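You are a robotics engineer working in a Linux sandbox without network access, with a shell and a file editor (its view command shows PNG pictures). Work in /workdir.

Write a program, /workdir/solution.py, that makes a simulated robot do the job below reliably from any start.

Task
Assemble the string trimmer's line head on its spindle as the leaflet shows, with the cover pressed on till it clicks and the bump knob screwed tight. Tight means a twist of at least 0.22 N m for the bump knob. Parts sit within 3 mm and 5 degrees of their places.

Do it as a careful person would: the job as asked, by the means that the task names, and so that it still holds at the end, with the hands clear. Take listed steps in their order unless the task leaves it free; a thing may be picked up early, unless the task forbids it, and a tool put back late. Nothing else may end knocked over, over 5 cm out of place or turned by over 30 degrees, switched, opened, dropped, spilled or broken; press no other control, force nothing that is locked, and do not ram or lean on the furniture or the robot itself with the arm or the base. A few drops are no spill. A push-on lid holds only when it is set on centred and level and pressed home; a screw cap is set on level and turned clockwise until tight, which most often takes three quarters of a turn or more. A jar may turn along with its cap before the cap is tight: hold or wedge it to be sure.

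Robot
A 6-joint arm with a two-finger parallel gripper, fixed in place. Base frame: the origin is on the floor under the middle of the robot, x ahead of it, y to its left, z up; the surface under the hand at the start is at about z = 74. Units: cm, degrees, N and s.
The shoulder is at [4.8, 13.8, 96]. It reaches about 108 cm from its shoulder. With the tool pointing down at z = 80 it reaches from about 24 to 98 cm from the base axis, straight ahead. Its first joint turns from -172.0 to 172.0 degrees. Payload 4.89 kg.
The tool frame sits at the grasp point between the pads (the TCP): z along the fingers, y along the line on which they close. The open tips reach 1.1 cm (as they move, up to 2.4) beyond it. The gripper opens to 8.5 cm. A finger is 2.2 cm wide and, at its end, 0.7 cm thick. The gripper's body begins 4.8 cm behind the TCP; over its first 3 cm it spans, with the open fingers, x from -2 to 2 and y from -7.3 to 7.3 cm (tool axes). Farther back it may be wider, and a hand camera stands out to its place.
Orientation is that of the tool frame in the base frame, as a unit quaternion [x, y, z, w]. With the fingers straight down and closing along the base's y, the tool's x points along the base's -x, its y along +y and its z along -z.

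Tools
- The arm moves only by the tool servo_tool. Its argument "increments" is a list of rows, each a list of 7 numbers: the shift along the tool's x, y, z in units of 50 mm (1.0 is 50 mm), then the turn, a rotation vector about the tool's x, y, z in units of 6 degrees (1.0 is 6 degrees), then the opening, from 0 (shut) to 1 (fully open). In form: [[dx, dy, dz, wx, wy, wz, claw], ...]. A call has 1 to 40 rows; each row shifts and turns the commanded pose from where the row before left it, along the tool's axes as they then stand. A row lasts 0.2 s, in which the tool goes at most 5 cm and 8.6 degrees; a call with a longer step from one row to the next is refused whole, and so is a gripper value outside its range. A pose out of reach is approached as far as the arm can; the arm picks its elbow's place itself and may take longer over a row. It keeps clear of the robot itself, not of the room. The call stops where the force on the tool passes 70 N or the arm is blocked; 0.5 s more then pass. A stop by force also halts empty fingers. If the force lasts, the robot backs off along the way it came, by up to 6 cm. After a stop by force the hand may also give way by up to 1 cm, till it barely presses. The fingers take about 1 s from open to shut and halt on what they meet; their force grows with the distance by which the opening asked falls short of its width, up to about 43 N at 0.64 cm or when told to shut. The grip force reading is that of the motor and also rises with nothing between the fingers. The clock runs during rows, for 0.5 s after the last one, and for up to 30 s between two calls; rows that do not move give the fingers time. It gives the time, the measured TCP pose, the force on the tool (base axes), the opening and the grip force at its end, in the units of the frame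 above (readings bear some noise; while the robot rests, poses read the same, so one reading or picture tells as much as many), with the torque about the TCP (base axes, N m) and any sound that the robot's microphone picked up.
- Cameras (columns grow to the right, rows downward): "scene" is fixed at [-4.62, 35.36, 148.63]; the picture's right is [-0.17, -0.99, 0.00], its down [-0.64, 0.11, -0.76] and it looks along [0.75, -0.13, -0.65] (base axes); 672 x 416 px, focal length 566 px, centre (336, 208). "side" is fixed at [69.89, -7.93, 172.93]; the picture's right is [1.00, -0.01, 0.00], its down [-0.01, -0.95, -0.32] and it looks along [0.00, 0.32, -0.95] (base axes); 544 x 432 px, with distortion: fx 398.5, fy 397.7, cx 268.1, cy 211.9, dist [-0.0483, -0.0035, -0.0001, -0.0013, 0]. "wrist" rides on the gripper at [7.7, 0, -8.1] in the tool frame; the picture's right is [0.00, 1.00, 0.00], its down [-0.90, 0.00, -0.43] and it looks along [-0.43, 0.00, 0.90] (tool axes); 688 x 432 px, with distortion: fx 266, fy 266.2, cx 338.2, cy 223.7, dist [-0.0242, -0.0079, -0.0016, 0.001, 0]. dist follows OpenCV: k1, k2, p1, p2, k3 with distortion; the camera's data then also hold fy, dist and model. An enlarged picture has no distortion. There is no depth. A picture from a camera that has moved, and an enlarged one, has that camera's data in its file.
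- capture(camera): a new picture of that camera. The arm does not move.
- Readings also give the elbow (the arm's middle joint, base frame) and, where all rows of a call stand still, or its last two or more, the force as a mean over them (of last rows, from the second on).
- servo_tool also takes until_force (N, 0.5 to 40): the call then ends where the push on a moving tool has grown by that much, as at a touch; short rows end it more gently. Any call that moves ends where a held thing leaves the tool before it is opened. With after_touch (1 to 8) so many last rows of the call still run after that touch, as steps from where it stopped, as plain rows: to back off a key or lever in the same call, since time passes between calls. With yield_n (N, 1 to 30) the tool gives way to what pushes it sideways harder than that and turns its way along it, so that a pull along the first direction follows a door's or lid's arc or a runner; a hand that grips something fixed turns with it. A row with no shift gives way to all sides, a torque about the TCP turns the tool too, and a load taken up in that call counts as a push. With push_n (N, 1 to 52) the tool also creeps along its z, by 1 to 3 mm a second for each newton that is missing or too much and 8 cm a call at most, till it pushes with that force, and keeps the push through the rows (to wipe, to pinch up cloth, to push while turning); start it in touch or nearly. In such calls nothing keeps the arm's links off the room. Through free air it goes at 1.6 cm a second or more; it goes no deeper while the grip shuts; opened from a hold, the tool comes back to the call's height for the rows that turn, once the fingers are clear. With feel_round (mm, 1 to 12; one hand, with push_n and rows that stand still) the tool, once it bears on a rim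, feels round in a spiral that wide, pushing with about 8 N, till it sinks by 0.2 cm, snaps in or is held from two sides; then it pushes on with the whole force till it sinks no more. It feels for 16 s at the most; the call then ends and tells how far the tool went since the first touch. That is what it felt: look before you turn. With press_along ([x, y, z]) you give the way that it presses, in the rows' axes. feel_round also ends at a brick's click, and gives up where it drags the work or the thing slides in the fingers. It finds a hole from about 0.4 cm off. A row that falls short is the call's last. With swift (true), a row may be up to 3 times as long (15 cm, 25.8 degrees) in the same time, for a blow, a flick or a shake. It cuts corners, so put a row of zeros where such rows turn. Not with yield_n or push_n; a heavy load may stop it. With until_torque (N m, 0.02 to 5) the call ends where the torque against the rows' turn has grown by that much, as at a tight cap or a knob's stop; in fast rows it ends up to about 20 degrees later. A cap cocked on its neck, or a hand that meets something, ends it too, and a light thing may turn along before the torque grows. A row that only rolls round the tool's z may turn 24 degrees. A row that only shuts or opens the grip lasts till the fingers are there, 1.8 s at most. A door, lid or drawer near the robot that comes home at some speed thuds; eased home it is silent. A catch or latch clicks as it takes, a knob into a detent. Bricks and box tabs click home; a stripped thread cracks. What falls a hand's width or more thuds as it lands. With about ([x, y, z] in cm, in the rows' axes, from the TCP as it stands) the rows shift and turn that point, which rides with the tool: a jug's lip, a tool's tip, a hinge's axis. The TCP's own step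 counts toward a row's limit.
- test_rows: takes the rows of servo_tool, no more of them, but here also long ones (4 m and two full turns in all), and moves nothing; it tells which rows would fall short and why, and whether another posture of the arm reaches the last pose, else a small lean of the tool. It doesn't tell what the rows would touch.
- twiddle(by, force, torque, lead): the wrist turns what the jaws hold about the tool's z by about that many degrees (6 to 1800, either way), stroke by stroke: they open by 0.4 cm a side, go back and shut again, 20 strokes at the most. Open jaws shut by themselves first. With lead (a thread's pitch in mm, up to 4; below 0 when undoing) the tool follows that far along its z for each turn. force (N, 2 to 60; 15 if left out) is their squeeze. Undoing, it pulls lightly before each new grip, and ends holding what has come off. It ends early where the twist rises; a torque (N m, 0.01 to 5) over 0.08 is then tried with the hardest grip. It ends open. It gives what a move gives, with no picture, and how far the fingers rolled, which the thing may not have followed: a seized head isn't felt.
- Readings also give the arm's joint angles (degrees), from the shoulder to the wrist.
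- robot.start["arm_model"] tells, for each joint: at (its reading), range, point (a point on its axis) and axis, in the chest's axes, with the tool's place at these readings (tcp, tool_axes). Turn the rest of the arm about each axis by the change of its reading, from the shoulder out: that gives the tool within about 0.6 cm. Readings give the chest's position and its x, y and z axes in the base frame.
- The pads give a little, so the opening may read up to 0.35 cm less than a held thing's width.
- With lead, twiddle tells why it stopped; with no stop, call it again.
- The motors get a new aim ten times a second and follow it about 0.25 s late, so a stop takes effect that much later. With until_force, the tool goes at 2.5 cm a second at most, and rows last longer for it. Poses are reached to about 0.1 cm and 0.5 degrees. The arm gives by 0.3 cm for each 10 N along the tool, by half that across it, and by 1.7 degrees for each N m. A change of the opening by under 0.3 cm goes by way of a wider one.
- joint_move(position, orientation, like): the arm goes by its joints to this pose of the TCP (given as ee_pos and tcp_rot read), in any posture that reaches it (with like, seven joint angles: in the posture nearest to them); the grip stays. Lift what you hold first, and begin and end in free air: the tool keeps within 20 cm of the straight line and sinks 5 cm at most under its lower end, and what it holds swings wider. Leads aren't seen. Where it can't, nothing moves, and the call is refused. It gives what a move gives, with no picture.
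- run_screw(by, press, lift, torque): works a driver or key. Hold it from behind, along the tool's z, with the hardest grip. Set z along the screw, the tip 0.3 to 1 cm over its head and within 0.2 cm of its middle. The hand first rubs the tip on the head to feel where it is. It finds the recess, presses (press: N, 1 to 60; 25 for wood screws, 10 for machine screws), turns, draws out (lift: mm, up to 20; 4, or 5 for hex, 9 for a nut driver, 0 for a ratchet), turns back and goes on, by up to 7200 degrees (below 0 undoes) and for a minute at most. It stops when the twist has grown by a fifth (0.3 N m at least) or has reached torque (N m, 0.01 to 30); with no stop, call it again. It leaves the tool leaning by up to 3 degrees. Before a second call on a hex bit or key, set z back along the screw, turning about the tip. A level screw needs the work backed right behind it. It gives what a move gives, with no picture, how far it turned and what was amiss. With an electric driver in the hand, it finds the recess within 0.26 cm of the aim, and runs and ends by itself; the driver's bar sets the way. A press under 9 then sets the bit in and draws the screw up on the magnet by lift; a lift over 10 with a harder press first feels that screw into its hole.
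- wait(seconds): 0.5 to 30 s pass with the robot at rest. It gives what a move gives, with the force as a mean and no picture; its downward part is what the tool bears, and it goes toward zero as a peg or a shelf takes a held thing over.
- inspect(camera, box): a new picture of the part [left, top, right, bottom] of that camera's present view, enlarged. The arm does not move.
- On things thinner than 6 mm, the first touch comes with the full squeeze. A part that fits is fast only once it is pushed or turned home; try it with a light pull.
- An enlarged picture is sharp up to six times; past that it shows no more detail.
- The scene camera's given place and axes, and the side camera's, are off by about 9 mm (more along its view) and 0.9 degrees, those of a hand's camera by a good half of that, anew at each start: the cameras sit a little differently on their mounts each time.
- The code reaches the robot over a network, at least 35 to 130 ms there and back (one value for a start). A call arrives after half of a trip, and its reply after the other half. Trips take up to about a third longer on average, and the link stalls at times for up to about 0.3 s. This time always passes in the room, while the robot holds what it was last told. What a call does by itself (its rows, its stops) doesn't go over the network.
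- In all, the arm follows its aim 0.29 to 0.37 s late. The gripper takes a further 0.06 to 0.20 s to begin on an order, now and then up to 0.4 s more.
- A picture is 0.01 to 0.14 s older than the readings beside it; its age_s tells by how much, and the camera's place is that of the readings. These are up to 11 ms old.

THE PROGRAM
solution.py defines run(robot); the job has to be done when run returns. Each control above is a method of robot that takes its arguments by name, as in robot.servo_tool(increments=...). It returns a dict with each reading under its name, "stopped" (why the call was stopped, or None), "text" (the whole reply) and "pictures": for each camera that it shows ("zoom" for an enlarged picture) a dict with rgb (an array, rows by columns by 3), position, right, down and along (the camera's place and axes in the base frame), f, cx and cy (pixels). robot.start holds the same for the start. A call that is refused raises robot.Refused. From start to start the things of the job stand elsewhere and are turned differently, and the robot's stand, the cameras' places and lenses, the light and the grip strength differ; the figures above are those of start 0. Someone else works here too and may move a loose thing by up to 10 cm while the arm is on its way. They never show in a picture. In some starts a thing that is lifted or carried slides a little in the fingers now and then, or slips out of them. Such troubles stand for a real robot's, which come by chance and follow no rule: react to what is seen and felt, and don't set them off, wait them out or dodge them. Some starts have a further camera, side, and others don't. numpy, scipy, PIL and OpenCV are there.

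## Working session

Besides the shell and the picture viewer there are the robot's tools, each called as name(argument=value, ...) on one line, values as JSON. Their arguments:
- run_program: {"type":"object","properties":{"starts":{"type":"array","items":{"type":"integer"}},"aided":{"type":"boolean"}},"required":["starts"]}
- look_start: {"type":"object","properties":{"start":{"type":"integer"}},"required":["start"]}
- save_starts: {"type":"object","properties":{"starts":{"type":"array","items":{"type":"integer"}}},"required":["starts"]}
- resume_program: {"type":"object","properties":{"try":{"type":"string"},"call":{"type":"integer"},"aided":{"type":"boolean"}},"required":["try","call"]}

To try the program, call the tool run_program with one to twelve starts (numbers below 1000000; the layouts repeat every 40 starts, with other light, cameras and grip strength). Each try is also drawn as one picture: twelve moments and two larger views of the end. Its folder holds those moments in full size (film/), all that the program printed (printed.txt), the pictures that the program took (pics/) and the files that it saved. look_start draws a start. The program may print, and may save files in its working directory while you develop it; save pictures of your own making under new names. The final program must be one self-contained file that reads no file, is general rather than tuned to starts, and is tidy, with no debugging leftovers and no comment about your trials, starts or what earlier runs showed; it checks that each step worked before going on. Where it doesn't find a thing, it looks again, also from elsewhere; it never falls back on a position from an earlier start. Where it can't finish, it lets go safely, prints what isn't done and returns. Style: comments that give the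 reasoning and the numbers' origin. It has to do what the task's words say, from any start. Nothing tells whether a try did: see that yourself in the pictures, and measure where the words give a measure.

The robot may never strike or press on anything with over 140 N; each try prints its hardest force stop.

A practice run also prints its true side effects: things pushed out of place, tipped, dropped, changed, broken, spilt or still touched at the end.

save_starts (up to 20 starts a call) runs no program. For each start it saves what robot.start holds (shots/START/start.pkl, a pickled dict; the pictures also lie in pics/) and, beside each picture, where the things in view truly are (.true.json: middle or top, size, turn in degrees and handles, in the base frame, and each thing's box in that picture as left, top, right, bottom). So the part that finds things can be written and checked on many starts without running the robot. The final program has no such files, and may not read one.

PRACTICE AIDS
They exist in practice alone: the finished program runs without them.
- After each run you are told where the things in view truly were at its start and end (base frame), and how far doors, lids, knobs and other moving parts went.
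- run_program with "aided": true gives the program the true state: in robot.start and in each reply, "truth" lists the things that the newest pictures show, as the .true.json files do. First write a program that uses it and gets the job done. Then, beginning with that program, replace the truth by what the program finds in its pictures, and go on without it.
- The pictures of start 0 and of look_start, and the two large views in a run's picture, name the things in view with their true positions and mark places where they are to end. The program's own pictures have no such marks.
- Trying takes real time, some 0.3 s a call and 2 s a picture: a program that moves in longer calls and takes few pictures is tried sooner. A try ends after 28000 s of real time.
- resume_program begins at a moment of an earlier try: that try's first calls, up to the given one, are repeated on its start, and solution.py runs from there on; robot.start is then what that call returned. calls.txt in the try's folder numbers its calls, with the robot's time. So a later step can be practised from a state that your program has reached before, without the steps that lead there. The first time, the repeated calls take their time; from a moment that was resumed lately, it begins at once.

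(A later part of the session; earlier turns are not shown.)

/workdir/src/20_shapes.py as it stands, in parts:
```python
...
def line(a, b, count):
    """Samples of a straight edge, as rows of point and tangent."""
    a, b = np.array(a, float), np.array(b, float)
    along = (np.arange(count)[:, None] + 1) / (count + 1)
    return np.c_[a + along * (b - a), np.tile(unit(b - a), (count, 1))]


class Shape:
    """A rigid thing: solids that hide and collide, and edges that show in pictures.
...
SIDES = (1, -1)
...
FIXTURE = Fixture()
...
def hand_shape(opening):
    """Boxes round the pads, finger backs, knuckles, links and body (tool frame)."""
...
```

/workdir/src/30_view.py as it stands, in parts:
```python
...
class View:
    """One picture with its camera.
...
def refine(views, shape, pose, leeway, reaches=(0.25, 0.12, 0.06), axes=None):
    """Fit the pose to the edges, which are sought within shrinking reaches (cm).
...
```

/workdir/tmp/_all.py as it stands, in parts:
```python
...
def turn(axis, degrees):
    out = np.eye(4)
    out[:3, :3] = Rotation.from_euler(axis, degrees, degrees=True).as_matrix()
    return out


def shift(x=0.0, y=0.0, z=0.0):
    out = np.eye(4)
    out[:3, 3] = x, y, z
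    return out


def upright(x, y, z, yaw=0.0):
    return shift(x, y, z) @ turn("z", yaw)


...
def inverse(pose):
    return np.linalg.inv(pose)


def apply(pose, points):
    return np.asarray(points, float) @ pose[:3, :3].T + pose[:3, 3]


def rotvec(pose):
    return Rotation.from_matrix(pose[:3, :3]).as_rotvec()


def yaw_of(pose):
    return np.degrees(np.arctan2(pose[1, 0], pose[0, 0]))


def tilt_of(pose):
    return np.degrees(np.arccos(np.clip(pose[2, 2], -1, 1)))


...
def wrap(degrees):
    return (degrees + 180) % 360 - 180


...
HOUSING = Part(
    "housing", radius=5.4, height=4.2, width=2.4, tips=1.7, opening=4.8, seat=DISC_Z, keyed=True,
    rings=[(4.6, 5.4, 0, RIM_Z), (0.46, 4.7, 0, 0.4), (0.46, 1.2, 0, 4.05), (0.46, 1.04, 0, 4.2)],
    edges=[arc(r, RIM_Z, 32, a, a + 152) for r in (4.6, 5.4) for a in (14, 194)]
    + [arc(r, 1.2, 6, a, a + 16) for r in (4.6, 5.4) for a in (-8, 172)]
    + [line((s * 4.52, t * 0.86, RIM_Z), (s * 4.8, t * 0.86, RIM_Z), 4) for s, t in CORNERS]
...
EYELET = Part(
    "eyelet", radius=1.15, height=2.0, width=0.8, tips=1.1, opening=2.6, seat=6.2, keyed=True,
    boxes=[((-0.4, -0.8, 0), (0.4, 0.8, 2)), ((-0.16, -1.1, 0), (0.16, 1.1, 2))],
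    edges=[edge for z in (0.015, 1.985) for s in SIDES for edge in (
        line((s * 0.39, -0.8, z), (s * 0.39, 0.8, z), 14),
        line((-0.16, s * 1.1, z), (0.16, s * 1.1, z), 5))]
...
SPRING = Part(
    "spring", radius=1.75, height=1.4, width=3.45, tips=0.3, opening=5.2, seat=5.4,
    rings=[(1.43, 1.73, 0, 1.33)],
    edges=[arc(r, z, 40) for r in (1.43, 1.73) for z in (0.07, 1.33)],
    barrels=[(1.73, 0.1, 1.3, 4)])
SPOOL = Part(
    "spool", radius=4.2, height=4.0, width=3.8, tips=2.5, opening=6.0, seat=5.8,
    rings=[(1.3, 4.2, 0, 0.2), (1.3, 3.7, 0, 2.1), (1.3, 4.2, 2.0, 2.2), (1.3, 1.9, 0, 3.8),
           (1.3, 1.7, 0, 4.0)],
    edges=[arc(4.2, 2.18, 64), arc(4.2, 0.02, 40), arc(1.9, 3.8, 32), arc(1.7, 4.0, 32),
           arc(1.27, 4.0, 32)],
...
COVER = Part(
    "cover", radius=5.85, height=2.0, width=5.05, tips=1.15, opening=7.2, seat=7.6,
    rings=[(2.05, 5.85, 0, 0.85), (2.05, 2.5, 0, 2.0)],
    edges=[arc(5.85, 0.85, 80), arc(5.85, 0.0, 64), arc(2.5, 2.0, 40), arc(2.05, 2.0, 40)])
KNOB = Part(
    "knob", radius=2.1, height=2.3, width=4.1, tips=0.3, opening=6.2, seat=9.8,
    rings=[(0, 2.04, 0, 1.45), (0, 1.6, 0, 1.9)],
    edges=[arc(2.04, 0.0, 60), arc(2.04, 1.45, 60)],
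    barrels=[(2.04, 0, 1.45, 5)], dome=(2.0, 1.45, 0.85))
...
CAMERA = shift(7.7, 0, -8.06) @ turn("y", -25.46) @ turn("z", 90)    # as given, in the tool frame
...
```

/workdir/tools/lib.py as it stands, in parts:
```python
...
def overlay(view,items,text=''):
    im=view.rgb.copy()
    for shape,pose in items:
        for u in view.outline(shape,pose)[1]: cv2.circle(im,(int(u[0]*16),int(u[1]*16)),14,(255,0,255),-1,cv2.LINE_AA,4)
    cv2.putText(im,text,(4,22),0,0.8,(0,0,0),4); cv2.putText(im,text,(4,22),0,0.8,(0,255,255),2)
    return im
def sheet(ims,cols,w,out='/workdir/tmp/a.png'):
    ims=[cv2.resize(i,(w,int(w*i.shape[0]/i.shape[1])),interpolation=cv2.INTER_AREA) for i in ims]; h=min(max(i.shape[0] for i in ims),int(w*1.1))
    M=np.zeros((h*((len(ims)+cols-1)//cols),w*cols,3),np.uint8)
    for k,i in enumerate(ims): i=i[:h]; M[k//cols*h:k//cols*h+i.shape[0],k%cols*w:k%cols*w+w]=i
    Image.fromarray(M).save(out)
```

run_program(starts=[50,51,52,53,54,55,56,57,58,59], aided=true)

```text
start 50: the program ran to its end; ended at 34 s after 35 calls; force stops 0; side effects: none; picture: runs/013_start50/film.png
truly, at the start (base frame, cm): line head housing middle [4.8, 72.9, 76.1], turned 61.0 degrees; line eyelet middle [31.1, 80.8, 75.0], turned -176.0 degrees; line eyelet middle [1.5, 59.3, 75.0], turned 86.0 degrees; feed spring middle [10.1, 59.1, 74.7], turned -104.0 degrees; wound line spool middle [50.7, 51.7, 76.0], turned -135.0 degrees; spool cover middle [54.8, 75.2, 75.0], turned 106.0 degrees; bump knob middle [18.1, 63.5, 75.1], turned -94.0 degrees
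truly, at the end (base frame, cm): line head housing middle [4.8, 72.9, 76.1], turned 61.0 degrees; line eyelet middle [31.1, 80.8, 75.0], turned -176.0 degrees; line eyelet middle [1.5, 59.3, 75.0], turned 86.0 degrees; feed spring middle [10.1, 59.1, 74.7], turned -104.0 degrees; wound line spool middle [50.7, 51.7, 76.0], turned -135.0 degrees; spool cover middle [54.8, 75.2, 75.0], turned 106.0 degrees; bump knob middle [18.1, 63.5, 75.1], turned -94.0 degrees
rough (27.05 63.86 74.00 y90.1 t0.0) 0.7265624 0.9010989010989011
0.60 0.98 | 0.79 0.95 | 0.73 0.95 | 0.83 0.97 | 0.79 0.96 | 0.73 0.93 | CAL [0.1211, -0.0629, 0.3121, -0.0034, 0.0084, -0.0055, 0.0006] (28.99 62.91 73.98 y89.9 t0.0) 0.9486486486486486 [0.012 0.093 0.021]
cpu 1.4 calls 36 time 33.7

start 51: the program ran to its end; ended at 32 s after 35 calls; force stops 0; side effects: none; picture: runs/013_start51/film.png
truly, at the start (base frame, cm): line head housing middle [11.4, 66.0, 76.1], turned 125.0 degrees; line eyelet middle [-11.0, 46.3, 75.0], turned -61.0 degrees; line eyelet middle [21.8, 51.4, 75.0], turned -39.0 degrees; feed spring middle [-6.9, 53.4, 74.7], turned -15.0 degrees; wound line spool middle [53.7, 49.6, 76.0], turned -111.0 degrees; spool cover middle [60.1, 69.1, 75.0], turned 3.0 degrees; bump knob middle [41.7, 44.5, 75.1], turned 129.0 degrees; throttle cable guide middle [-16.4, 52.1, 74.9], turned 5.0 degrees; vibration damper middle [-17.5, 60.5, 74.9], turned 0.0 degrees
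truly, at the end (base frame, cm): line head housing middle [11.4, 66.0, 76.1], turned 125.0 degrees; line eyelet middle [-11.0, 46.3, 75.0], turned -61.0 degrees; line eyelet middle [21.8, 51.4, 75.0], turned -39.0 degrees; feed spring middle [-6.9, 53.4, 74.7], turned -15.0 degrees; wound line spool middle [53.7, 49.6, 76.0], turned -111.0 degrees; spool cover middle [60.1, 69.1, 75.0], turned 3.0 degrees; bump knob middle [41.7, 44.5, 75.1], turned 129.0 degrees
rough (27.22 59.64 74.00 y88.6 t0.0) 0.66654813 0.7262569832402235
0.73 0.99 | 0.81 0.92 | 0.71 0.95 | 0.81 0.96 | 0.79 0.97 | 0.75 0.94 | CAL [0.0401, -0.0122, -0.7253, 0.0015, -0.0017, -0.0077, -0.0004] (28.95 58.05 73.99 y90.0 t0.0) 0.9491162292447777 [ 0.086 -0.018  0.016]
cpu 1.4 calls 36 time 32.0

start 52: the program ran to its end; ended at 32 s after 35 calls; force stops 0; side effects: none; picture: runs/013_start52/film.png
truly, at the start (base frame, cm): line head housing middle [46.5, 59.7, 76.1], turned 90.0 degrees; line eyelet middle [69.7, 49.8, 75.0], turned 165.0 degrees; line eyelet middle [52.6, 48.7, 75.0], turned 170.0 degrees; feed spring middle [63.1, 49.2, 74.7], turned 30.0 degrees; wound line spool middle [101.5, 20.5, 76.0], turned -112.0 degrees; spool cover middle [89.1, 36.5, 75.0], turned 77.0 degrees; bump knob middle [79.4, 24.0, 75.1], turned -31.0 degrees
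truly, at the end (base frame, cm): line head housing middle [46.5, 59.7, 76.1], turned 90.0 degrees; line eyelet middle [69.7, 49.8, 75.0], turned 165.0 degrees; line eyelet middle [52.6, 48.7, 75.0], turned 170.0 degrees; feed spring middle [63.1, 49.2, 74.7], turned 30.0 degrees; wound line spool middle [101.5, 20.5, 76.0], turned -112.0 degrees; spool cover middle [89.1, 36.5, 75.0], turned 77.0 degrees; bump knob middle [79.4, 24.0, 75.1], turned -31.0 degrees
rough (72.04 40.58 74.00 y45.7 t0.0) 0.6379043 0.8526315789473684
0.69 0.96 | 0.79 0.96 | 0.75 0.95 | 0.80 0.97 | 0.73 0.94 | 0.74 0.93 | CAL [0.2852, -0.0019, -0.7678, -0.0033, -0.0009, 0.0122, -0.0024] (72.02 38.27 73.96 y45.0 t0.0) 0.9483870967741935 [ 0.106 -0.047  0.013]
cpu 1.4 calls 36 time 31.4

start 53: the program ran to its end; ended at 32 s after 35 calls; force stops 0; side effects: none; picture: runs/013_start53/film.png
truly, at the start (base frame, cm): line head housing middle [65.2, 49.5, 76.1], turned -156.0 degrees; line eyelet middle [52.7, 57.3, 75.0], turned -88.0 degrees; line eyelet middle [40.8, 53.7, 75.0], turned -99.0 degrees; feed spring middle [57.0, 26.9, 74.7], turned 48.0 degrees; wound line spool middle [93.6, 14.6, 76.0], turned 165.0 degrees; spool cover middle [84.8, 28.1, 75.0], turned 179.0 degrees; bump knob middle [49.4, 36.7, 75.1], turned -9.0 degrees; throttle cable guide middle [32.3, 62.5, 74.9], turned -40.0 degrees; vibration damper middle [37.5, 69.3, 74.9], turned -45.0 degrees; stop switch middle [27.7, 69.1, 74.9], turned -75.0 degrees; handle thumb screw middle [44.7, 75.5, 76.3], turned -45.0 degrees; vibration damper middle [32.5, 74.2, 74.9], turned -45.0 degrees; handle thumb screw middle [40.2, 80.0, 76.3], turned -45.0 degrees; screw block middle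 [42.4, 77.8, 75.3], turned -45.0 degrees
truly, at the end (base frame, cm): line head housing middle [65.2, 49.5, 76.1], turned -156.0 degrees; line eyelet middle [52.7, 57.3, 75.0], turned -88.0 degrees; line eyelet middle [40.8, 53.7, 75.0], turned -99.0 degrees; feed spring middle [57.0, 26.9, 74.7], turned 48.0 degrees; wound line spool middle [93.6, 14.6, 76.0], turned 165.0 degrees; spool cover middle [84.8, 28.1, 75.0], turned 179.0 degrees; bump knob middle [49.4, 36.7, 75.1], turned -9.0 degrees; leaflet middle [95.3, 49.8, 87.3], turned -48.0 degrees
rough (70.54 35.02 74.00 y44.7 t0.0) 0.5783448 0.7637362637362637
0.65 0.96 | 0.65 0.97 | 0.59 0.94 | 0.69 0.92 | 0.65 0.93 | 0.70 0.89 | CAL [0.4408, 0.1988, 0.0084, -0.0002, 0.014, 0.0038, -0.0013] (68.72 34.62 73.97 y45.0 t0.0) 0.9146537842190016 [-0.109  0.004  0.048]
cpu 1.4 calls 36 time 31.4

start 54: the program ran to its end; ended at 30 s after 36 calls; force stops 0; side effects: none; picture: runs/013_start54/film.png
truly, at the start (base frame, cm): line head housing middle [60.3, 4.6, 76.1], turned 105.0 degrees; line eyelet middle [64.9, 14.2, 75.0], turned -31.0 degrees; line eyelet middle [51.7, -14.6, 75.0], turned -35.0 degrees; feed spring middle [49.3, -1.9, 74.7], turned 22.0 degrees; wound line spool middle [58.1, -43.2, 76.0], turned 28.0 degrees; spool cover middle [64.0, -25.3, 75.0], turned 33.0 degrees; bump knob middle [83.4, -38.0, 75.1], turned 8.0 degrees; leaflet middle [87.0, -11.0, 87.3], turned -88.0 degrees
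truly, at the end (base frame, cm): line head housing middle [60.3, 4.6, 76.1], turned 105.0 degrees; line eyelet middle [64.9, 14.2, 75.0], turned -31.0 degrees; line eyelet middle [51.7, -14.6, 75.0], turned -35.0 degrees; feed spring middle [49.3, -1.9, 74.7], turned 22.0 degrees; wound line spool middle [58.1, -43.2, 76.0], turned 28.0 degrees; spool cover middle [64.0, -25.3, 75.0], turned 33.0 degrees; bump knob middle [83.4, -38.0, 75.1], turned 8.0 degrees; leaflet middle [87.0, -11.0, 87.3], turned -88.0 degrees
rough (61.18 -8.69 74.00 y0.8 t0.0) 0.6248502 0.7921348314606742
0.45 0.91 | 0.77 0.91 | 0.65 0.94 | 0.75 0.94 | 0.62 0.93 | 0.67 0.87 | CAL [0.0932, 0.1947, 0.3914, 0.0081, -0.0079, 0.0084, -0.003] (58.03 -8.92 73.98 y-0.3 t0.0) 0.8865096359743041 [ 0.006 -0.077 -0.011]
cpu 1.4 calls 37 time 30.0

start 55: the program ran to its end; ended at 33 s after 35 calls; force stops 0; side effects: none; picture: runs/013_start55/film.png
truly, at the start (base frame, cm): line head housing middle [12.1, 68.9, 76.1], turned 1.0 degrees; line eyelet middle [24.3, 61.5, 75.0], turned -14.0 degrees; line eyelet middle [5.7, 83.8, 75.0], turned -40.0 degrees; feed spring middle [31.1, 55.7, 74.7], turned -20.0 degrees; wound line spool middle [73.2, 53.9, 76.0], turned 23.0 degrees; spool cover middle [60.8, 71.1, 75.0], turned 37.0 degrees; bump knob middle [44.1, 75.8, 75.1], turned 162.0 degrees; throttle cable guide middle [-11.4, 57.1, 74.9], turned 5.0 degrees; vibration damper middle [-12.5, 65.5, 74.9], turned 0.0 degrees; stop switch middle [-19.3, 58.4, 74.9], turned -30.0 degrees; vibration damper middle [-19.5, 65.5, 74.9], turned 0.0 degrees; handle thumb screw middle [-11.8, 75.0, 76.3], turned 0.0 degrees; handle thumb screw middle [-18.2, 75.0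, 76.3], turned 0.0 degrees; screw block middle [-15.0, 75.0, 75.3], turned 0.0 degrees
truly, at the end (base frame, cm): line head housing middle [12.1, 68.9, 76.1], turned 1.0 degrees; line eyelet middle [24.3, 61.5, 75.0], turned -14.0 degrees; line eyelet middle [5.7, 83.8, 75.0], turned -40.0 degrees; feed spring middle [31.1, 55.7, 74.7], turned -20.0 degrees; wound line spool middle [73.2, 53.9, 76.0], turned 23.0 degrees; spool cover middle [60.8, 71.1, 75.0], turned 37.0 degrees; bump knob middle [44.1, 75.8, 75.1], turned 162.0 degrees; leaflet middle [39.2, 95.0, 87.3], turned 9.0 degrees
rough (34.29 62.24 74.00 y90.0 t0.0) 0.69566244 0.8888888888888888
0.80 0.96 | 0.77 0.93 | 0.70 0.94 | 0.77 0.93 | 0.73 0.92 | 0.71 0.85 | CAL [0.1293, 0.2352, -0.013, 0.0022, 0.0075, -0.0025, -0.0004] (34.07 63.05 74.01 y89.9 t0.0) 0.9156883671291356 [-0.051 -0.049  0.011]
cpu 1.4 calls 36 time 32.9

start 56: the program ran to its end; ended at 33 s after 36 calls; force stops 0; side effects: none; picture: runs/013_start56/film.png
truly, at the start (base frame, cm): line head housing middle [58.3, 36.7, 76.1], turned -95.0 degrees; line eyelet middle [43.7, 37.0, 75.0], turned 163.0 degrees; line eyelet middle [48.1, 55.7, 75.0], turned 167.0 degrees; feed spring middle [86.6, 25.6, 74.7], turned -91.0 degrees; wound line spool middle [91.6, 5.4, 76.0], turned 173.0 degrees; spool cover middle [100.8, 19.3, 75.0], turned 142.0 degrees; bump knob middle [69.5, 21.8, 75.1], turned 143.0 degrees
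truly, at the end (base frame, cm): line head housing middle [58.3, 36.7, 76.1], turned -95.0 degrees; line eyelet middle [43.7, 37.0, 75.0], turned 163.0 degrees; line eyelet middle [48.1, 55.7, 75.0], turned 167.0 degrees; feed spring middle [86.6, 25.6, 74.7], turned -91.0 degrees; wound line spool middle [91.6, 5.4, 76.0], turned 173.0 degrees; spool cover middle [100.8, 19.3, 75.0], turned 142.0 degrees; bump knob middle [69.5, 21.8, 75.1], turned 143.0 degrees
rough (70.65 31.99 74.00 y45.0 t0.0) 0.67772555 0.8857142857142857
0.69 0.99 | 0.79 0.95 | 0.70 0.96 | 0.82 0.97 | 0.73 0.97 | 0.73 0.92 | CAL [-0.199, 0.1509, -1.0408, -0.0078, -0.0007, -0.0003, 0.0002] (72.08 31.19 74.03 y45.1 t0.0) 0.9479892761394102 [ 0.046 -0.075 -0.004]
cpu 1.4 calls 37 time 32.4

start 57: the program ran to its end; ended at 33 s after 35 calls; force stops 0; side effects: none; picture: runs/013_start57/film.png
truly, at the start (base frame, cm): line head housing middle [62.7, 46.4, 76.1], turned 45.0 degrees; line eyelet middle [53.4, 52.5, 75.0], turned 121.0 degrees; line eyelet middle [31.9, 52.0, 75.0], turned 144.0 degrees; feed spring middle [69.8, 54.8, 74.7], turned 73.0 degrees; wound line spool middle [80.2, 17.4, 76.0], turned -126.0 degrees; spool cover middle [87.9, 30.7, 75.0], turned 176.0 degrees; bump knob middle [92.8, -1.6, 75.1], turned -28.0 degrees; right bar clamp release button middle [83.1, -50.1, 98.3], slid to -0.0 (shut 0.0, open 0.5); bar clamp middle [87.7, -49.8, 102.5], turned -135.0 degrees; right bar clamp sliding jaw middle [85.8, -50.0, 98.1], slid to -0.0 (shut 20.0, open -10.0); left bar clamp release button middle [97.1, -36.1, 98.5], slid to -0.0 (shut 0.0, open 0.5); bar clamp middle [101.8, -35.8, 102.7], turned -135.0 degrees; left bar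 clamp sliding jaw middle [99.8, -36.0, 98.3], slid to -0.0 (shut 20.0, open -10.0)
truly, at the end (base frame, cm): line head housing middle [62.7, 46.4, 76.1], turned 45.0 degrees; line eyelet middle [53.4, 52.5, 75.0], turned 121.0 degrees; line eyelet middle [31.9, 52.0, 75.0], turned 144.0 degrees; feed spring middle [69.8, 54.8, 74.7], turned 73.0 degrees; wound line spool middle [80.2, 17.4, 76.0], turned -126.0 degrees; spool cover middle [87.9, 30.7, 75.0], turned 176.0 degrees; bump knob middle [92.8, -1.6, 75.1], turned -28.0 degrees
truly, parts that move: right bar clamp release button slides from 0 (shut) to 5 (open) mm: -0 at the start, -0 to -0 on the way, -0 at the end; right bar clamp sliding jaw slides from 200 (shut) to -100 (open) mm: -0 at the start, -0 to -0 on the way, -0 at the end; left bar clamp release button slides from 0 (shut) to 5 (open) mm: -0 at the start, -0 to -0 on the way, -0 at the end; left bar clamp sliding jaw slides from 200 (shut) to -100 (open) mm: -0 at the start, -0 to -0 on the way, -0 at the end
rough (70.47 33.98 74.00 y44.8 t0.0) 0.621321 0.8531073446327684
0.50 0.86 | 0.73 0.93 | 0.57 0.93 | 0.69 0.98 | 0.68 0.95 | 0.66 0.91 | CAL [0.3087, -0.3239, 1.3194, -0.0054, 0.0005, -0.0046, 0.0005] (68.51 34.78 73.96 y45.1 t0.0) 0.9390973355084284 [ 0.065 -0.089  0.034]
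cpu 1.4 calls 36 time 32.9

start 58: the program ran to its end; ended at 33 s after 35 calls; force stops 0; side effects: none; picture: runs/013_start58/film.png
truly, at the start (base frame, cm): line head housing middle [9.5, 71.4, 76.1], turned 76.0 degrees; line eyelet middle [-0.1, 71.4, 75.0], turned 58.0 degrees; line eyelet middle [34.7, 53.7, 75.0], turned -6.0 degrees; feed spring middle [39.7, 58.8, 74.7], turned 56.0 degrees; wound line spool middle [69.2, 66.1, 76.0], turned 99.0 degrees; spool cover middle [47.1, 75.8, 75.0], turned -8.0 degrees; bump knob middle [60.8, 76.1, 75.1], turned -10.0 degrees; throttle cable guide middle [-16.4, 62.1, 74.9], turned 5.0 degrees; stop switch middle [-24.2, 63.4, 74.9], turned -30.0 degrees; vibration damper middle [-17.5, 70.5, 74.9], turned 0.0 degrees; vibration damper middle [-24.5, 70.5, 74.9], turned 0.0 degrees
truly, at the end (base frame, cm): line head housing middle [9.5, 71.4, 76.1], turned 76.0 degrees; line eyelet middle [-0.1, 71.4, 75.0], turned 58.0 degrees; line eyelet middle [34.7, 53.7, 75.0], turned -6.0 degrees; feed spring middle [39.7, 58.8, 74.7], turned 56.0 degrees; wound line spool middle [69.2, 66.1, 76.0], turned 99.0 degrees; spool cover middle [47.1, 75.8, 75.0], turned -8.0 degrees; bump knob middle [60.8, 76.1, 75.1], turned -10.0 degrees
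rough (28.27 70.61 74.00 y88.9 t0.0) 0.7454065 0.9044943820224719
0.53 0.99 | 0.74 0.98 | 0.77 0.96 | 0.84 0.99 | 0.76 0.96 | 0.75 0.94 | CAL [-0.1668, 0.296, 0.2764, 0.0014, 0.0068, 0.0, -0.0013] (29.05 68.04 74.03 y90.2 t0.0) 0.9635388739946381 [-0.051 -0.05   0.007]
cpu 1.3 calls 36 time 32.7

start 59: the program ran to its end; ended at 33 s after 35 calls; force stops 0; side effects: none; picture: runs/013_start59/film.png
truly, at the start (base frame, cm): line head housing middle [0.6, 77.0, 76.1], turned -16.0 degrees; line eyelet middle [-2.8, 65.7, 75.0], turned -94.0 degrees; line eyelet middle [2.6, 59.4, 75.0], turned 140.0 degrees; feed spring middle [32.9, 64.4, 74.7], turned -140.0 degrees; wound line spool middle [45.3, 60.7, 76.0], turned -15.0 degrees; spool cover middle [50.3, 85.7, 75.0], turned -134.0 degrees; bump knob middle [28.5, 57.5, 75.1], turned -139.0 degrees; throttle cable guide middle [-21.4, 62.1, 74.9], turned 5.0 degrees; vibration damper middle [-22.5, 70.5, 74.9], turned 0.0 degrees; stop switch middle [-29.3, 63.4, 74.9], turned -30.0 degrees; vibration damper middle [-29.5, 70.5, 74.9], turned 0.0 degrees; handle thumb screw middle [-21.8, 80.0, 76.3], turned 0.0 degrees; handle thumb screw middle [-28.2, 80.0, 76.3], turned 0.0 degrees; screw block middle [-25.0, 80.0, 75.3], turned 0.0 degrees
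truly, at the end (base frame, cm): line head housing middle [0.6, 77.0, 76.1], turned -16.0 degrees; line eyelet middle [-2.8, 65.7, 75.0], turned -94.0 degrees; line eyelet middle [2.6, 59.4, 75.0], turned 140.0 degrees; feed spring middle [32.9, 64.4, 74.7], turned -140.0 degrees; wound line spool middle [45.3, 60.7, 76.0], turned -15.0 degrees; spool cover middle [50.3, 85.7, 75.0], turned -134.0 degrees; bump knob middle [28.5, 57.5, 75.1], turned -139.0 degrees
rough (24.69 66.52 74.00 y90.1 t0.0) 0.69450116 0.953125
0.78 0.95 | 0.71 0.91 | 0.62 0.94 | 0.72 0.87 | 0.74 0.94 | 0.70 0.88 | CAL [0.5682, 0.1467, 0.2507, 0.0014, 0.0043, 0.0013, -0.0003] (23.95 68.05 73.94 y90.0 t0.0) 0.9069643806485912 [ 0.041 -0.051  0.001]
cpu 1.3 calls 36 time 32.4
```

```bash
cd /workdir && cat >> tools/lib.py <<'EOF'
class Run:
    def __init__(s,d):
        s.d=d if d.startswith('/') else '/workdir/runs/'+d; s.log,s.ev=pickle.load(open(s.d+'/log.pkl','rb')); s.name=os.path.basename(s.d)
        c=[e for e in s.ev if e['kind']=='cal']
        if c: s.mount,s.fix=c[0]['mount'],c[0]['fix']
        s.pics=[i for i,(n,k,r) in enumerate(s.log) if i and r['pictures']]
    def pic(s,i,cam=None):
        P=s.log[i][2]['pictures']; cam=cam or list(P)[0]; p=dict(P[cam]); p['rgb']=np.array(Image.open(f'{s.d}/pics/{i:03d}_{cam}.png').convert('RGB')); return p
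    def reading(s,i):
        while 'ee_pos' not in s.log[i][2]: i-=1
        return s.log[i][2]
    def view(s,i):
        v=View(s.pic(i),s.mount); v.tool=v.given@inverse(CAMERA); v.width=s.reading(i)['gripper_width']; v.screens.append((hand_shape(v.width),v.tool)); v.call=i; return v
    def truth(s):
        th={}
        for n,k,r in s.log:
            for t in r.get('truth',[]): th[t['name'],tuple(t['centre'])]=t
        return list(th.values())
def runs(*pats): return [Run(d) for p in pats for d in sorted(glob.glob('/workdir/runs/'+p),key=lambda d:(d.split('_')[0],int(d.split('start')[1])))]
SH=dict(housing=HOUSING,eyelet=EYELET,spring=SPRING,spool=SPOOL,cover=COVER,knob=KNOB,fixture=FIXTURE)
TN={'line head housing':HOUSING,'line eyelet':EYELET,'feed spring':SPRING,'wound line spool':SPOOL,'spool cover':COVER,'bump knob':KNOB}
def P_(p): return '(%.2f %.2f %.2f y%.1f t%.1f)' % (*p[:3, 3], yaw_of(p), tilt_of(p))
EOF
cat > tools/t1.py <<'EOF'
exec(open('/workdir/tools/lib.py').read())
ims=[]
for R in runs('012*','013*'):
    full=[i for i in R.pics if R.log[i][1]['box']==[0,0,688,432] and i>18]
    for t in R.truth():
        if t['name']=='leaflet': print(R.name,apply(inverse(R.fix),t['centre']),wrap(t['yaw']+90-yaw_of(R.fix)),t['size'])
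    ims.append(overlay(R.view(full[0]),[],R.name))
sheet(ims,4,450)
EOF
python tools/t1.py
```

```text
012_start0 [30.944 -2.638 13.319] -1.037812764896728 [42.0, 19.3, 26.5]
012_start1 [33.321  2.539 13.322] 3.01275880019125 [42.0, 19.3, 26.5]
012_start2 [32.357  9.367 13.339] -6.058749599654362 [42.0, 19.3, 26.5]
012_start3 [27.754 -4.367 13.279] 1.0426639399268822 [42.0, 19.3, 26.5]
012_start4 [36.003  0.671 13.333] -5.940876905153374 [42.0, 19.3, 26.5]
012_start5 [29.391 -1.049 13.281] -3.1131421653680604 [42.0, 19.3, 26.5]
012_start6 [34.012  1.533 13.273] 0.8966524107152622 [42.0, 19.3, 26.5]
012_start7 [28.671 -7.662 13.314] -14.03148587523134 [42.0, 19.3, 26.5]
012_start8 [34.989 -4.076 13.258] 6.026237459326865 [42.0, 19.3, 26.5]
012_start9 [33.924 -1.562 13.293] -4.0335446737216785 [42.0, 19.3, 26.5]
013_start50 [32.587  0.458 13.316] -2.887988069885637 [42.0, 19.3, 26.5]
013_start51 [27.345 10.964 13.315] 0.025500502803993186 [42.0, 19.3, 26.5]
013_start52 [35.075 -6.187 13.338] 1.9978980271785645 [42.0, 19.3, 26.5]
013_start53 [29.531 -8.046 13.333] -2.979013648768131 [42.0, 19.3, 26.5]
013_start54 [28.978 -1.934 13.317] 2.2864613088776764 [42.0, 19.3, 26.5]
013_start55 [31.953 -5.086 13.288] 9.077364677235067 [42.0, 19.3, 26.5]
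013_start56 [36.012 -2.684 13.271] -3.095677402340243 [42.0, 19.3, 26.5]
013_start57 [32.115  1.931 13.337] -5.122053489580367 [42.0, 19.3, 26.5]
013_start58 [35.141 -4.555 13.274] -0.17437641330579368 [42.0, 19.3, 26.5]
013_start59 [31.153 13.157 13.364] 1.0085227466042 [42.0, 19.3, 26.5]
```

View /workdir/tmp/a.png

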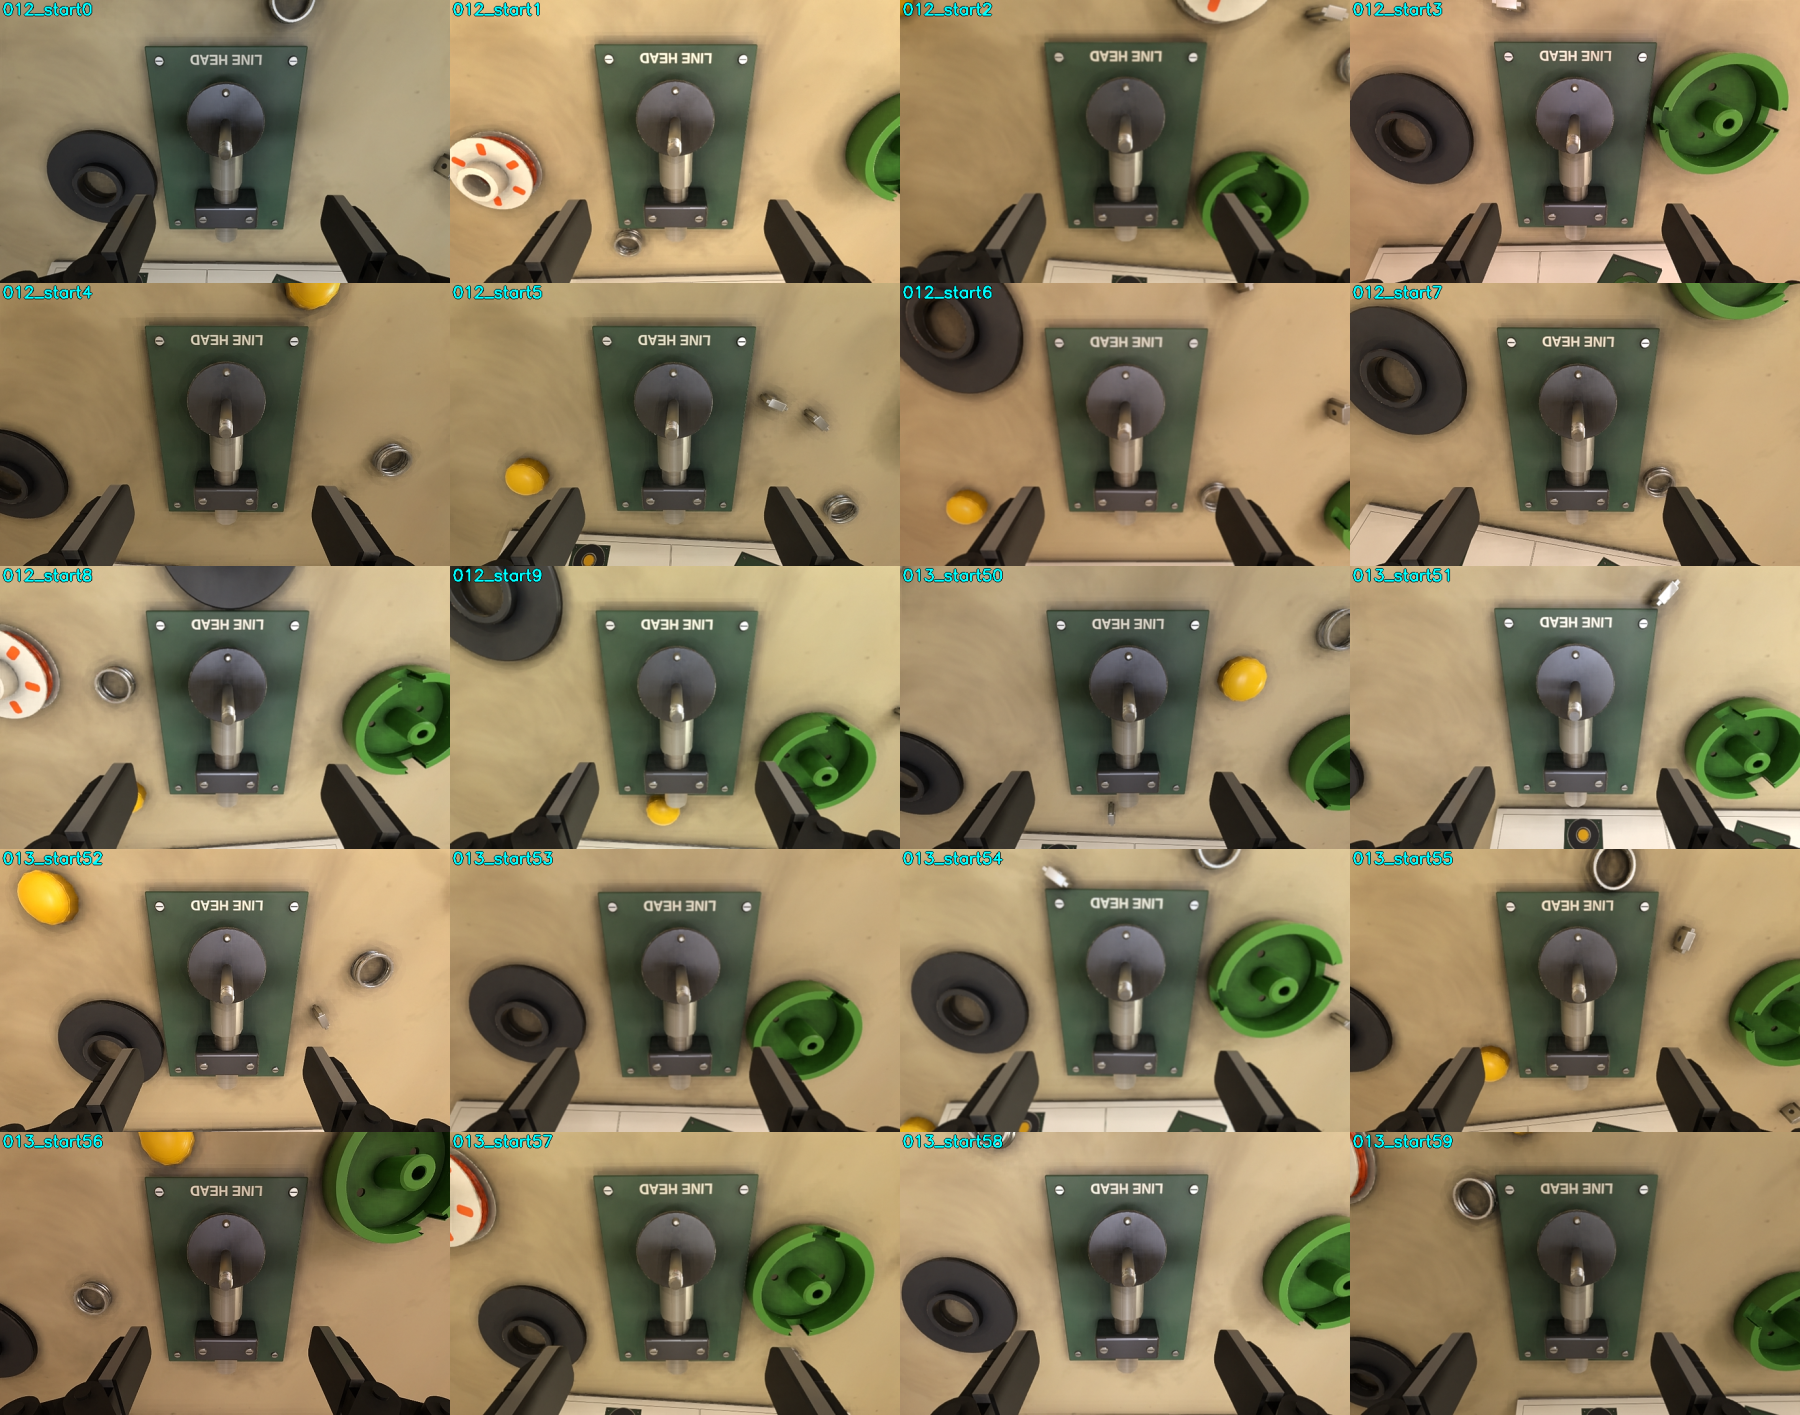

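```bash
cd /workdir && cat > tools/t1.py <<'EOF'
exec(open('/workdir/tools/lib.py').read())
ims=[]
for R in runs('012_start1','012_start9','013_start50','013_start51'):
    full=[i for i in R.pics if R.log[i][1]['box']==[0,0,688,432] and i>19 and R.log[i-1][0]=='servo_tool']
    print([(i,R.log[i][1].get('box')) for i in range(17,len(R.log))])
    for i in full[-3:]: ims.append(overlay(R.view(i),[],R.name))
sheet(ims,3,620)
EOF
python tools/t1.py | head -1; ls runs/012_start1/pics | tr '\n' ' '
```

```text
[(17, [97, 56, 577, 358]), (18, [224, 122, 449, 263]), (19, None), (20, [0, 0, 688, 432]), (21, [136, 55, 542, 309]), (22, [365, 18, 479, 90]), (23, [246, 220, 360, 292]), (24, None), (25, [0, 0, 688, 432]), (26, [134, 53, 542, 309]), (27, [233, 119, 405, 227]), (28, [340, 20, 455, 92]), (29, [417, 67, 532, 139]), (30, None), (31, [0, 0, 688, 432]), (32, [135, 55, 542, 310]), (33, [314, 152, 454, 241]), (34, [189, 189, 347, 289]), (35, [322, 23, 436, 95])]
000_scene.json 000_scene.png 000_side.json 000_side.png 000_wrist.json 000_wrist.png 002_zoom.json 002_zoom.png 003_zoom.json 003_zoom.png 006_zoom.json 006_zoom.png 007_zoom.json 007_zoom.png 009_zoom.json 009_zoom.png 010_zoom.json 010_zoom.png 013_zoom.json 013_zoom.png 014_zoom.json 014_zoom.png 016_zoom.json 016_zoom.png 017_zoom.json 017_zoom.png 020_zoom.json 020_zoom.png 021_zoom.json 021_zoom.png 023_zoom.json 023_zoom.png 024_zoom.json 024_zoom.png 025_zoom.json 025_zoom.png 026_zoom.json 026_zoom.png 029_zoom.json 029_zoom.png 030_zoom.json 030_zoom.png 031_zoom.json 031_zoom.png 032_zoom.json 032_zoom.png 033_zoom.json 033_zoom.png 035_zoom.json 035_zoom.png 036_zoom.json 036_zoom.png 037_zoom.json 037_zoom.png 038_zoom.json 038_zoom.png 039_zoom.json 039_zoom.png 
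```

```bash
cd /workdir && python - <<'EOF'
s=open('tools/lib.py').read()
s=s.replace("np.array(Image.open(f'{s.d}/pics/{i:03d}_{cam}.png').convert('RGB'))","np.array(Image.open(s.files[s.pics.index(i)] if i else f'{s.d}/pics/000_{cam}.png').convert('RGB'))")
s=s.replace("    def pic(s,i,cam=None):","        s.files=sorted((f for f in glob.glob(s.d+'/pics/*.png') if '/000_' not in f),key=lambda f:int(os.path.basename(f).split('_')[0]))[-len(s.pics):]; assert len(s.files)==len(s.pics),(len(s.files),len(s.pics))\n    def pic(s,i,cam=None):")
open('tools/lib.py','w').write(s)
EOF
python tools/t1.py >/dev/null; head -8 runs/012_start1/calls.txt | cut -c1-200
```

```text
1 3.5 s servo_tool
2 3.6 s inspect
3 3.7 s inspect
4 7.2 s servo_tool
5 7.3 s inspect
6 7.3 s inspect
7 10.9 s servo_tool
8 10.9 s inspect
```

View /workdir/tmp/a.png

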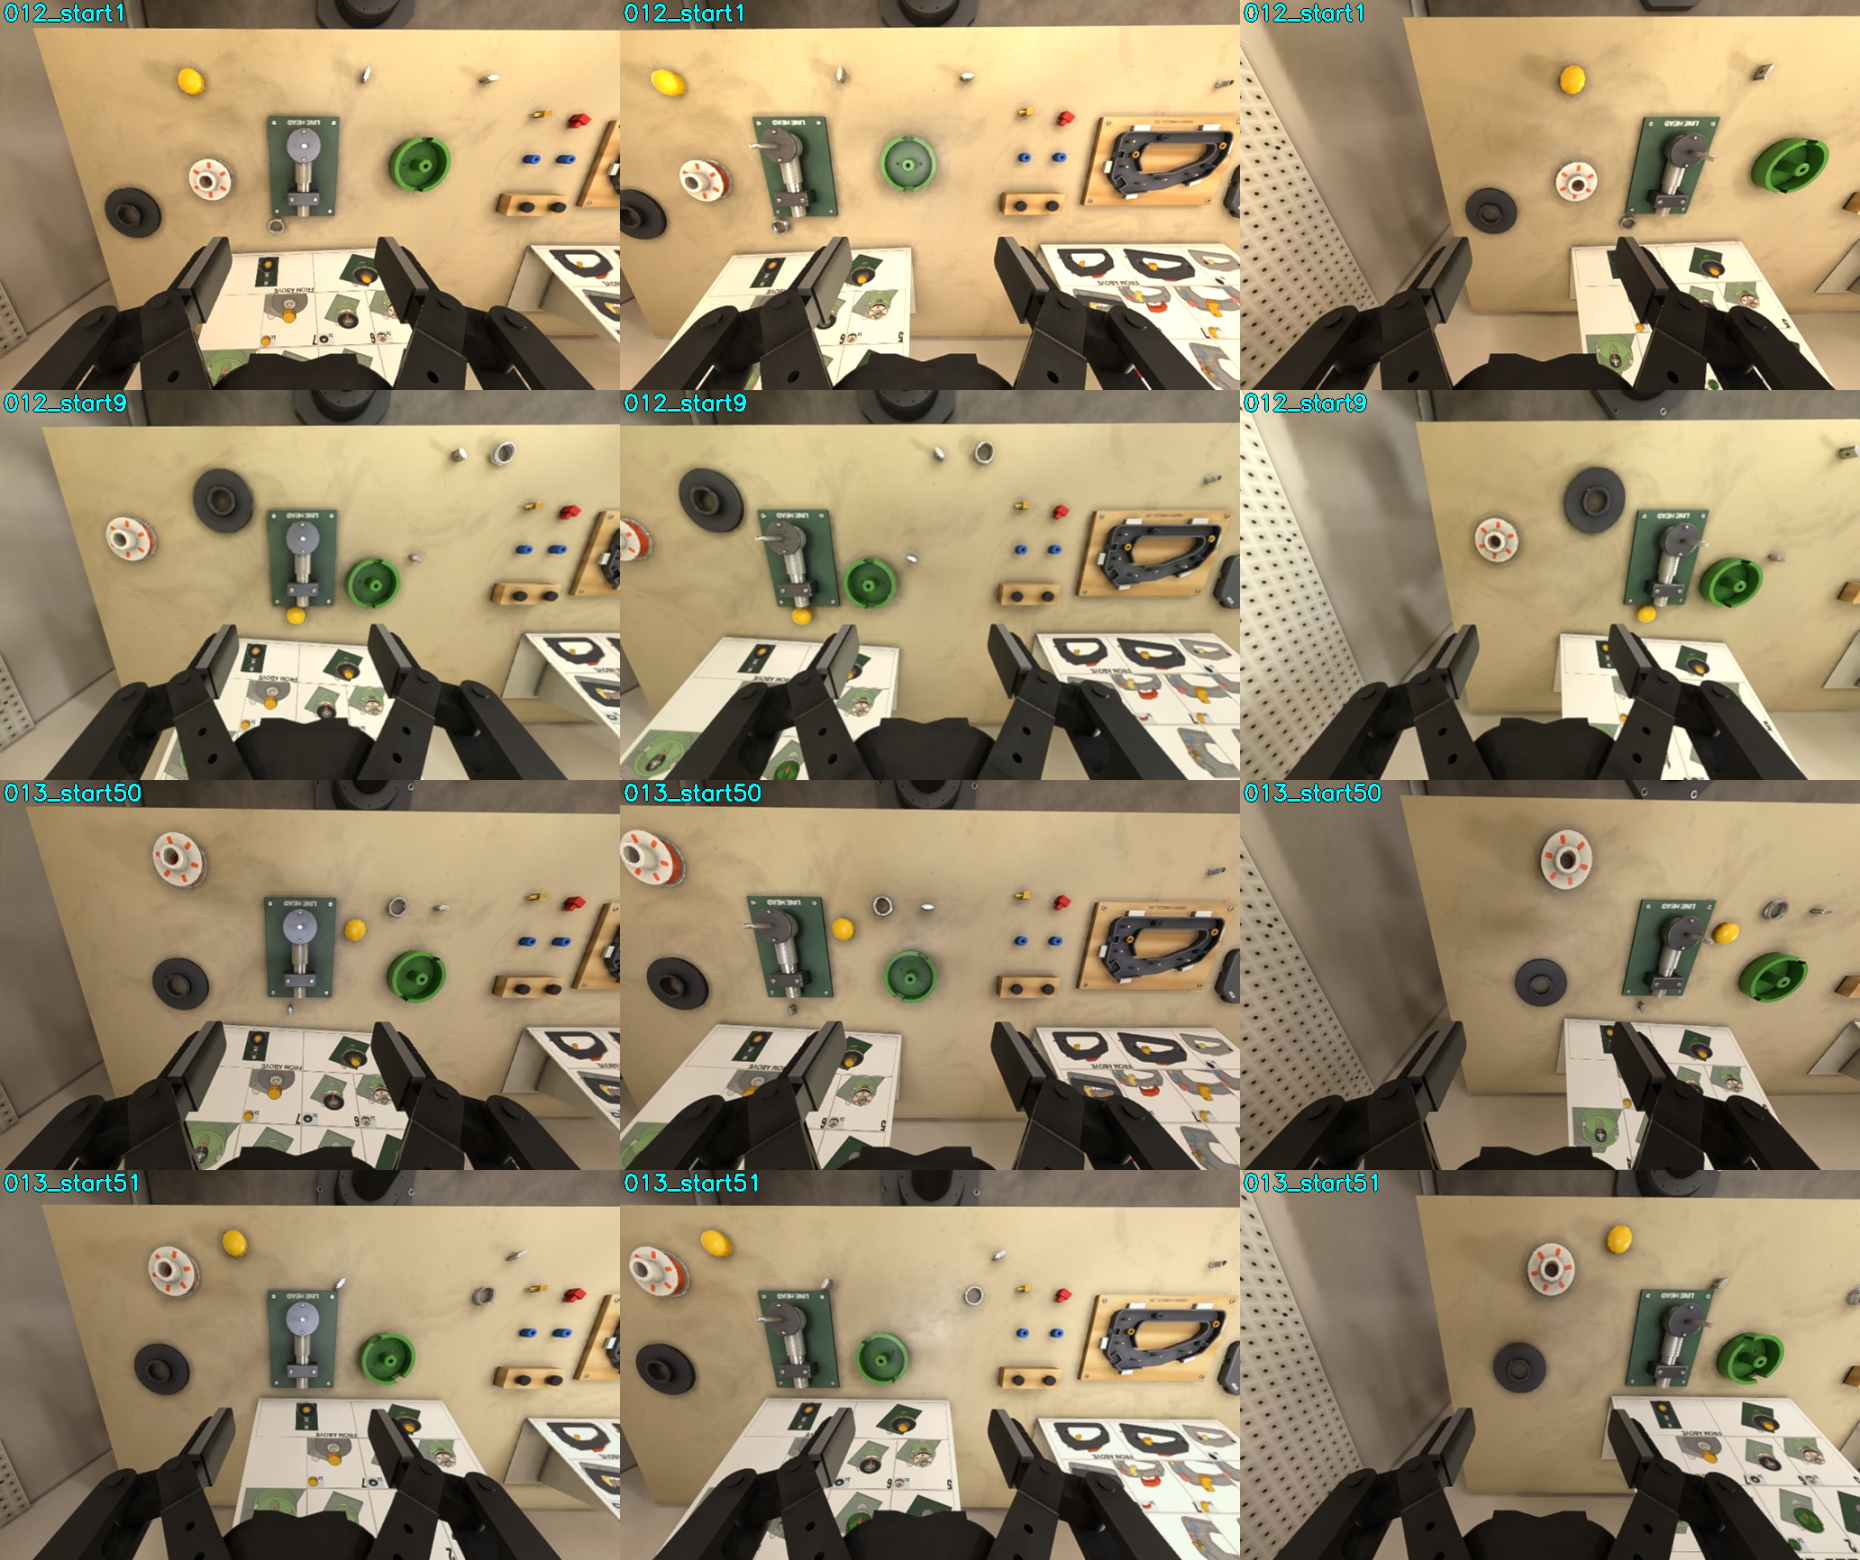

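```bash
cd /workdir && cat > tools/t_leaf.py <<'EOF'
exec(open('/workdir/tools/lib.py').read())
ims=[]
def leaf(L,w=21): return Shape(edges=[line((0,-w,z),(0,w,z),40) for z in (0,L)]+[line((0,s*w,0),(0,s*w,L),30) for s in SIDES])
rel={}
for R in runs('012*','013*'):
    for t in R.truth():
        if t['name'] in TN: rel.setdefault(t['name'],[]).append(apply(inverse(R.fix),t['centre'])[:2])
    t=[t for t in R.truth() if t['name']=='leaflet'][0]
    T=upright(*t['centre'][:2],74,t['yaw']+90)@shift(-9.65)
    vs=[R.view(i) for i in R.pics if R.log[i][1]['box']==[0,0,688,432]]
    p,q=refine(vs,leaf(30),T@turn('y',28),(2,2,0,0,5,3),(1.5,0.8,0.4),axes=T)
    d=inverse(T)@p; print(R.name,d[:3,3],np.degrees(rotvec(d)),round(q,2))
    if len(ims)<6: ims+=[overlay(v,[(leaf(30),p)]) for v in (vs[1],vs[-2],vs[-1])]
for k,v in rel.items(): print(k,np.min(v,0),np.max(v,0))
sheet(ims,3,600)
EOF
python tools/t_leaf.py
```

```text
012_start0 [ 0.248 -0.057  0.   ] [-0.065 27.686  0.262] 0.93
012_start1 [0.327 0.087 0.   ] [ 0.152 27.632 -0.611] 0.93
012_start2 [0.223 0.146 0.   ] [ 0.059 27.849 -0.236] 0.92
012_start3 [0.365 0.047 0.   ] [-0.088 27.935  0.352] 0.95
012_start4 [ 0.236 -0.137  0.   ] [-0.078 27.332  0.313] 0.95
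012_start5 [0.393 0.158 0.   ] [ 0.106 28.173 -0.426] 0.95
012_start6 [ 0.336 -0.013  0.   ] [ 0.026 27.544 -0.106] 0.92
012_start7 [0.239 0.075 0.   ] [ 0.055 27.462 -0.22 ] 0.97
012_start8 [0.298 0.027 0.   ] [-0.053 27.147  0.211] 0.95
012_start9 [0.239 0.151 0.   ] [ 0.095 27.796 -0.38 ] 0.92
013_start50 [0.218 0.025 0.   ] [ 0.145 27.841 -0.581] 0.94
013_start51 [0.258 0.091 0.   ] [ 0.098 27.986 -0.392] 0.94
013_start52 [0.353 0.169 0.   ] [ 0.084 27.682 -0.338] 0.93
013_start53 [ 0.308 -0.134  0.   ] [ 0.05  27.265 -0.201] 0.94
013_start54 [ 0.243 -0.106  0.   ] [ 0.151 28.532 -0.607] 0.87
013_start55 [0.378 0.027 0.   ] [ 0.116 27.537 -0.467] 0.95
013_start56 [0.408 0.151 0.   ] [ 0.023 27.839 -0.091] 0.93
013_start57 [0.403 0.24  0.   ] [ 0.077 28.084 -0.31 ] 0.94
013_start58 [0.528 0.096 0.   ] [-0.023 27.022  0.093] 0.95
013_start59 [0.31  0.044 0.   ] [-0.009 27.732  0.036] 0.93
line head housing [-11.624  11.876] [14.163 34.436]
line eyelet [-16.205  -5.71 ] [20.708 39.947]
feed spring [-14.985 -14.231] [17.272 37.357]
wound line spool [-12.778 -40.146] [8.275 7.431]
spool cover [-11.399 -37.771] [25.111  0.145]
bump knob [-13.544 -42.884] [25.513 15.132]
```

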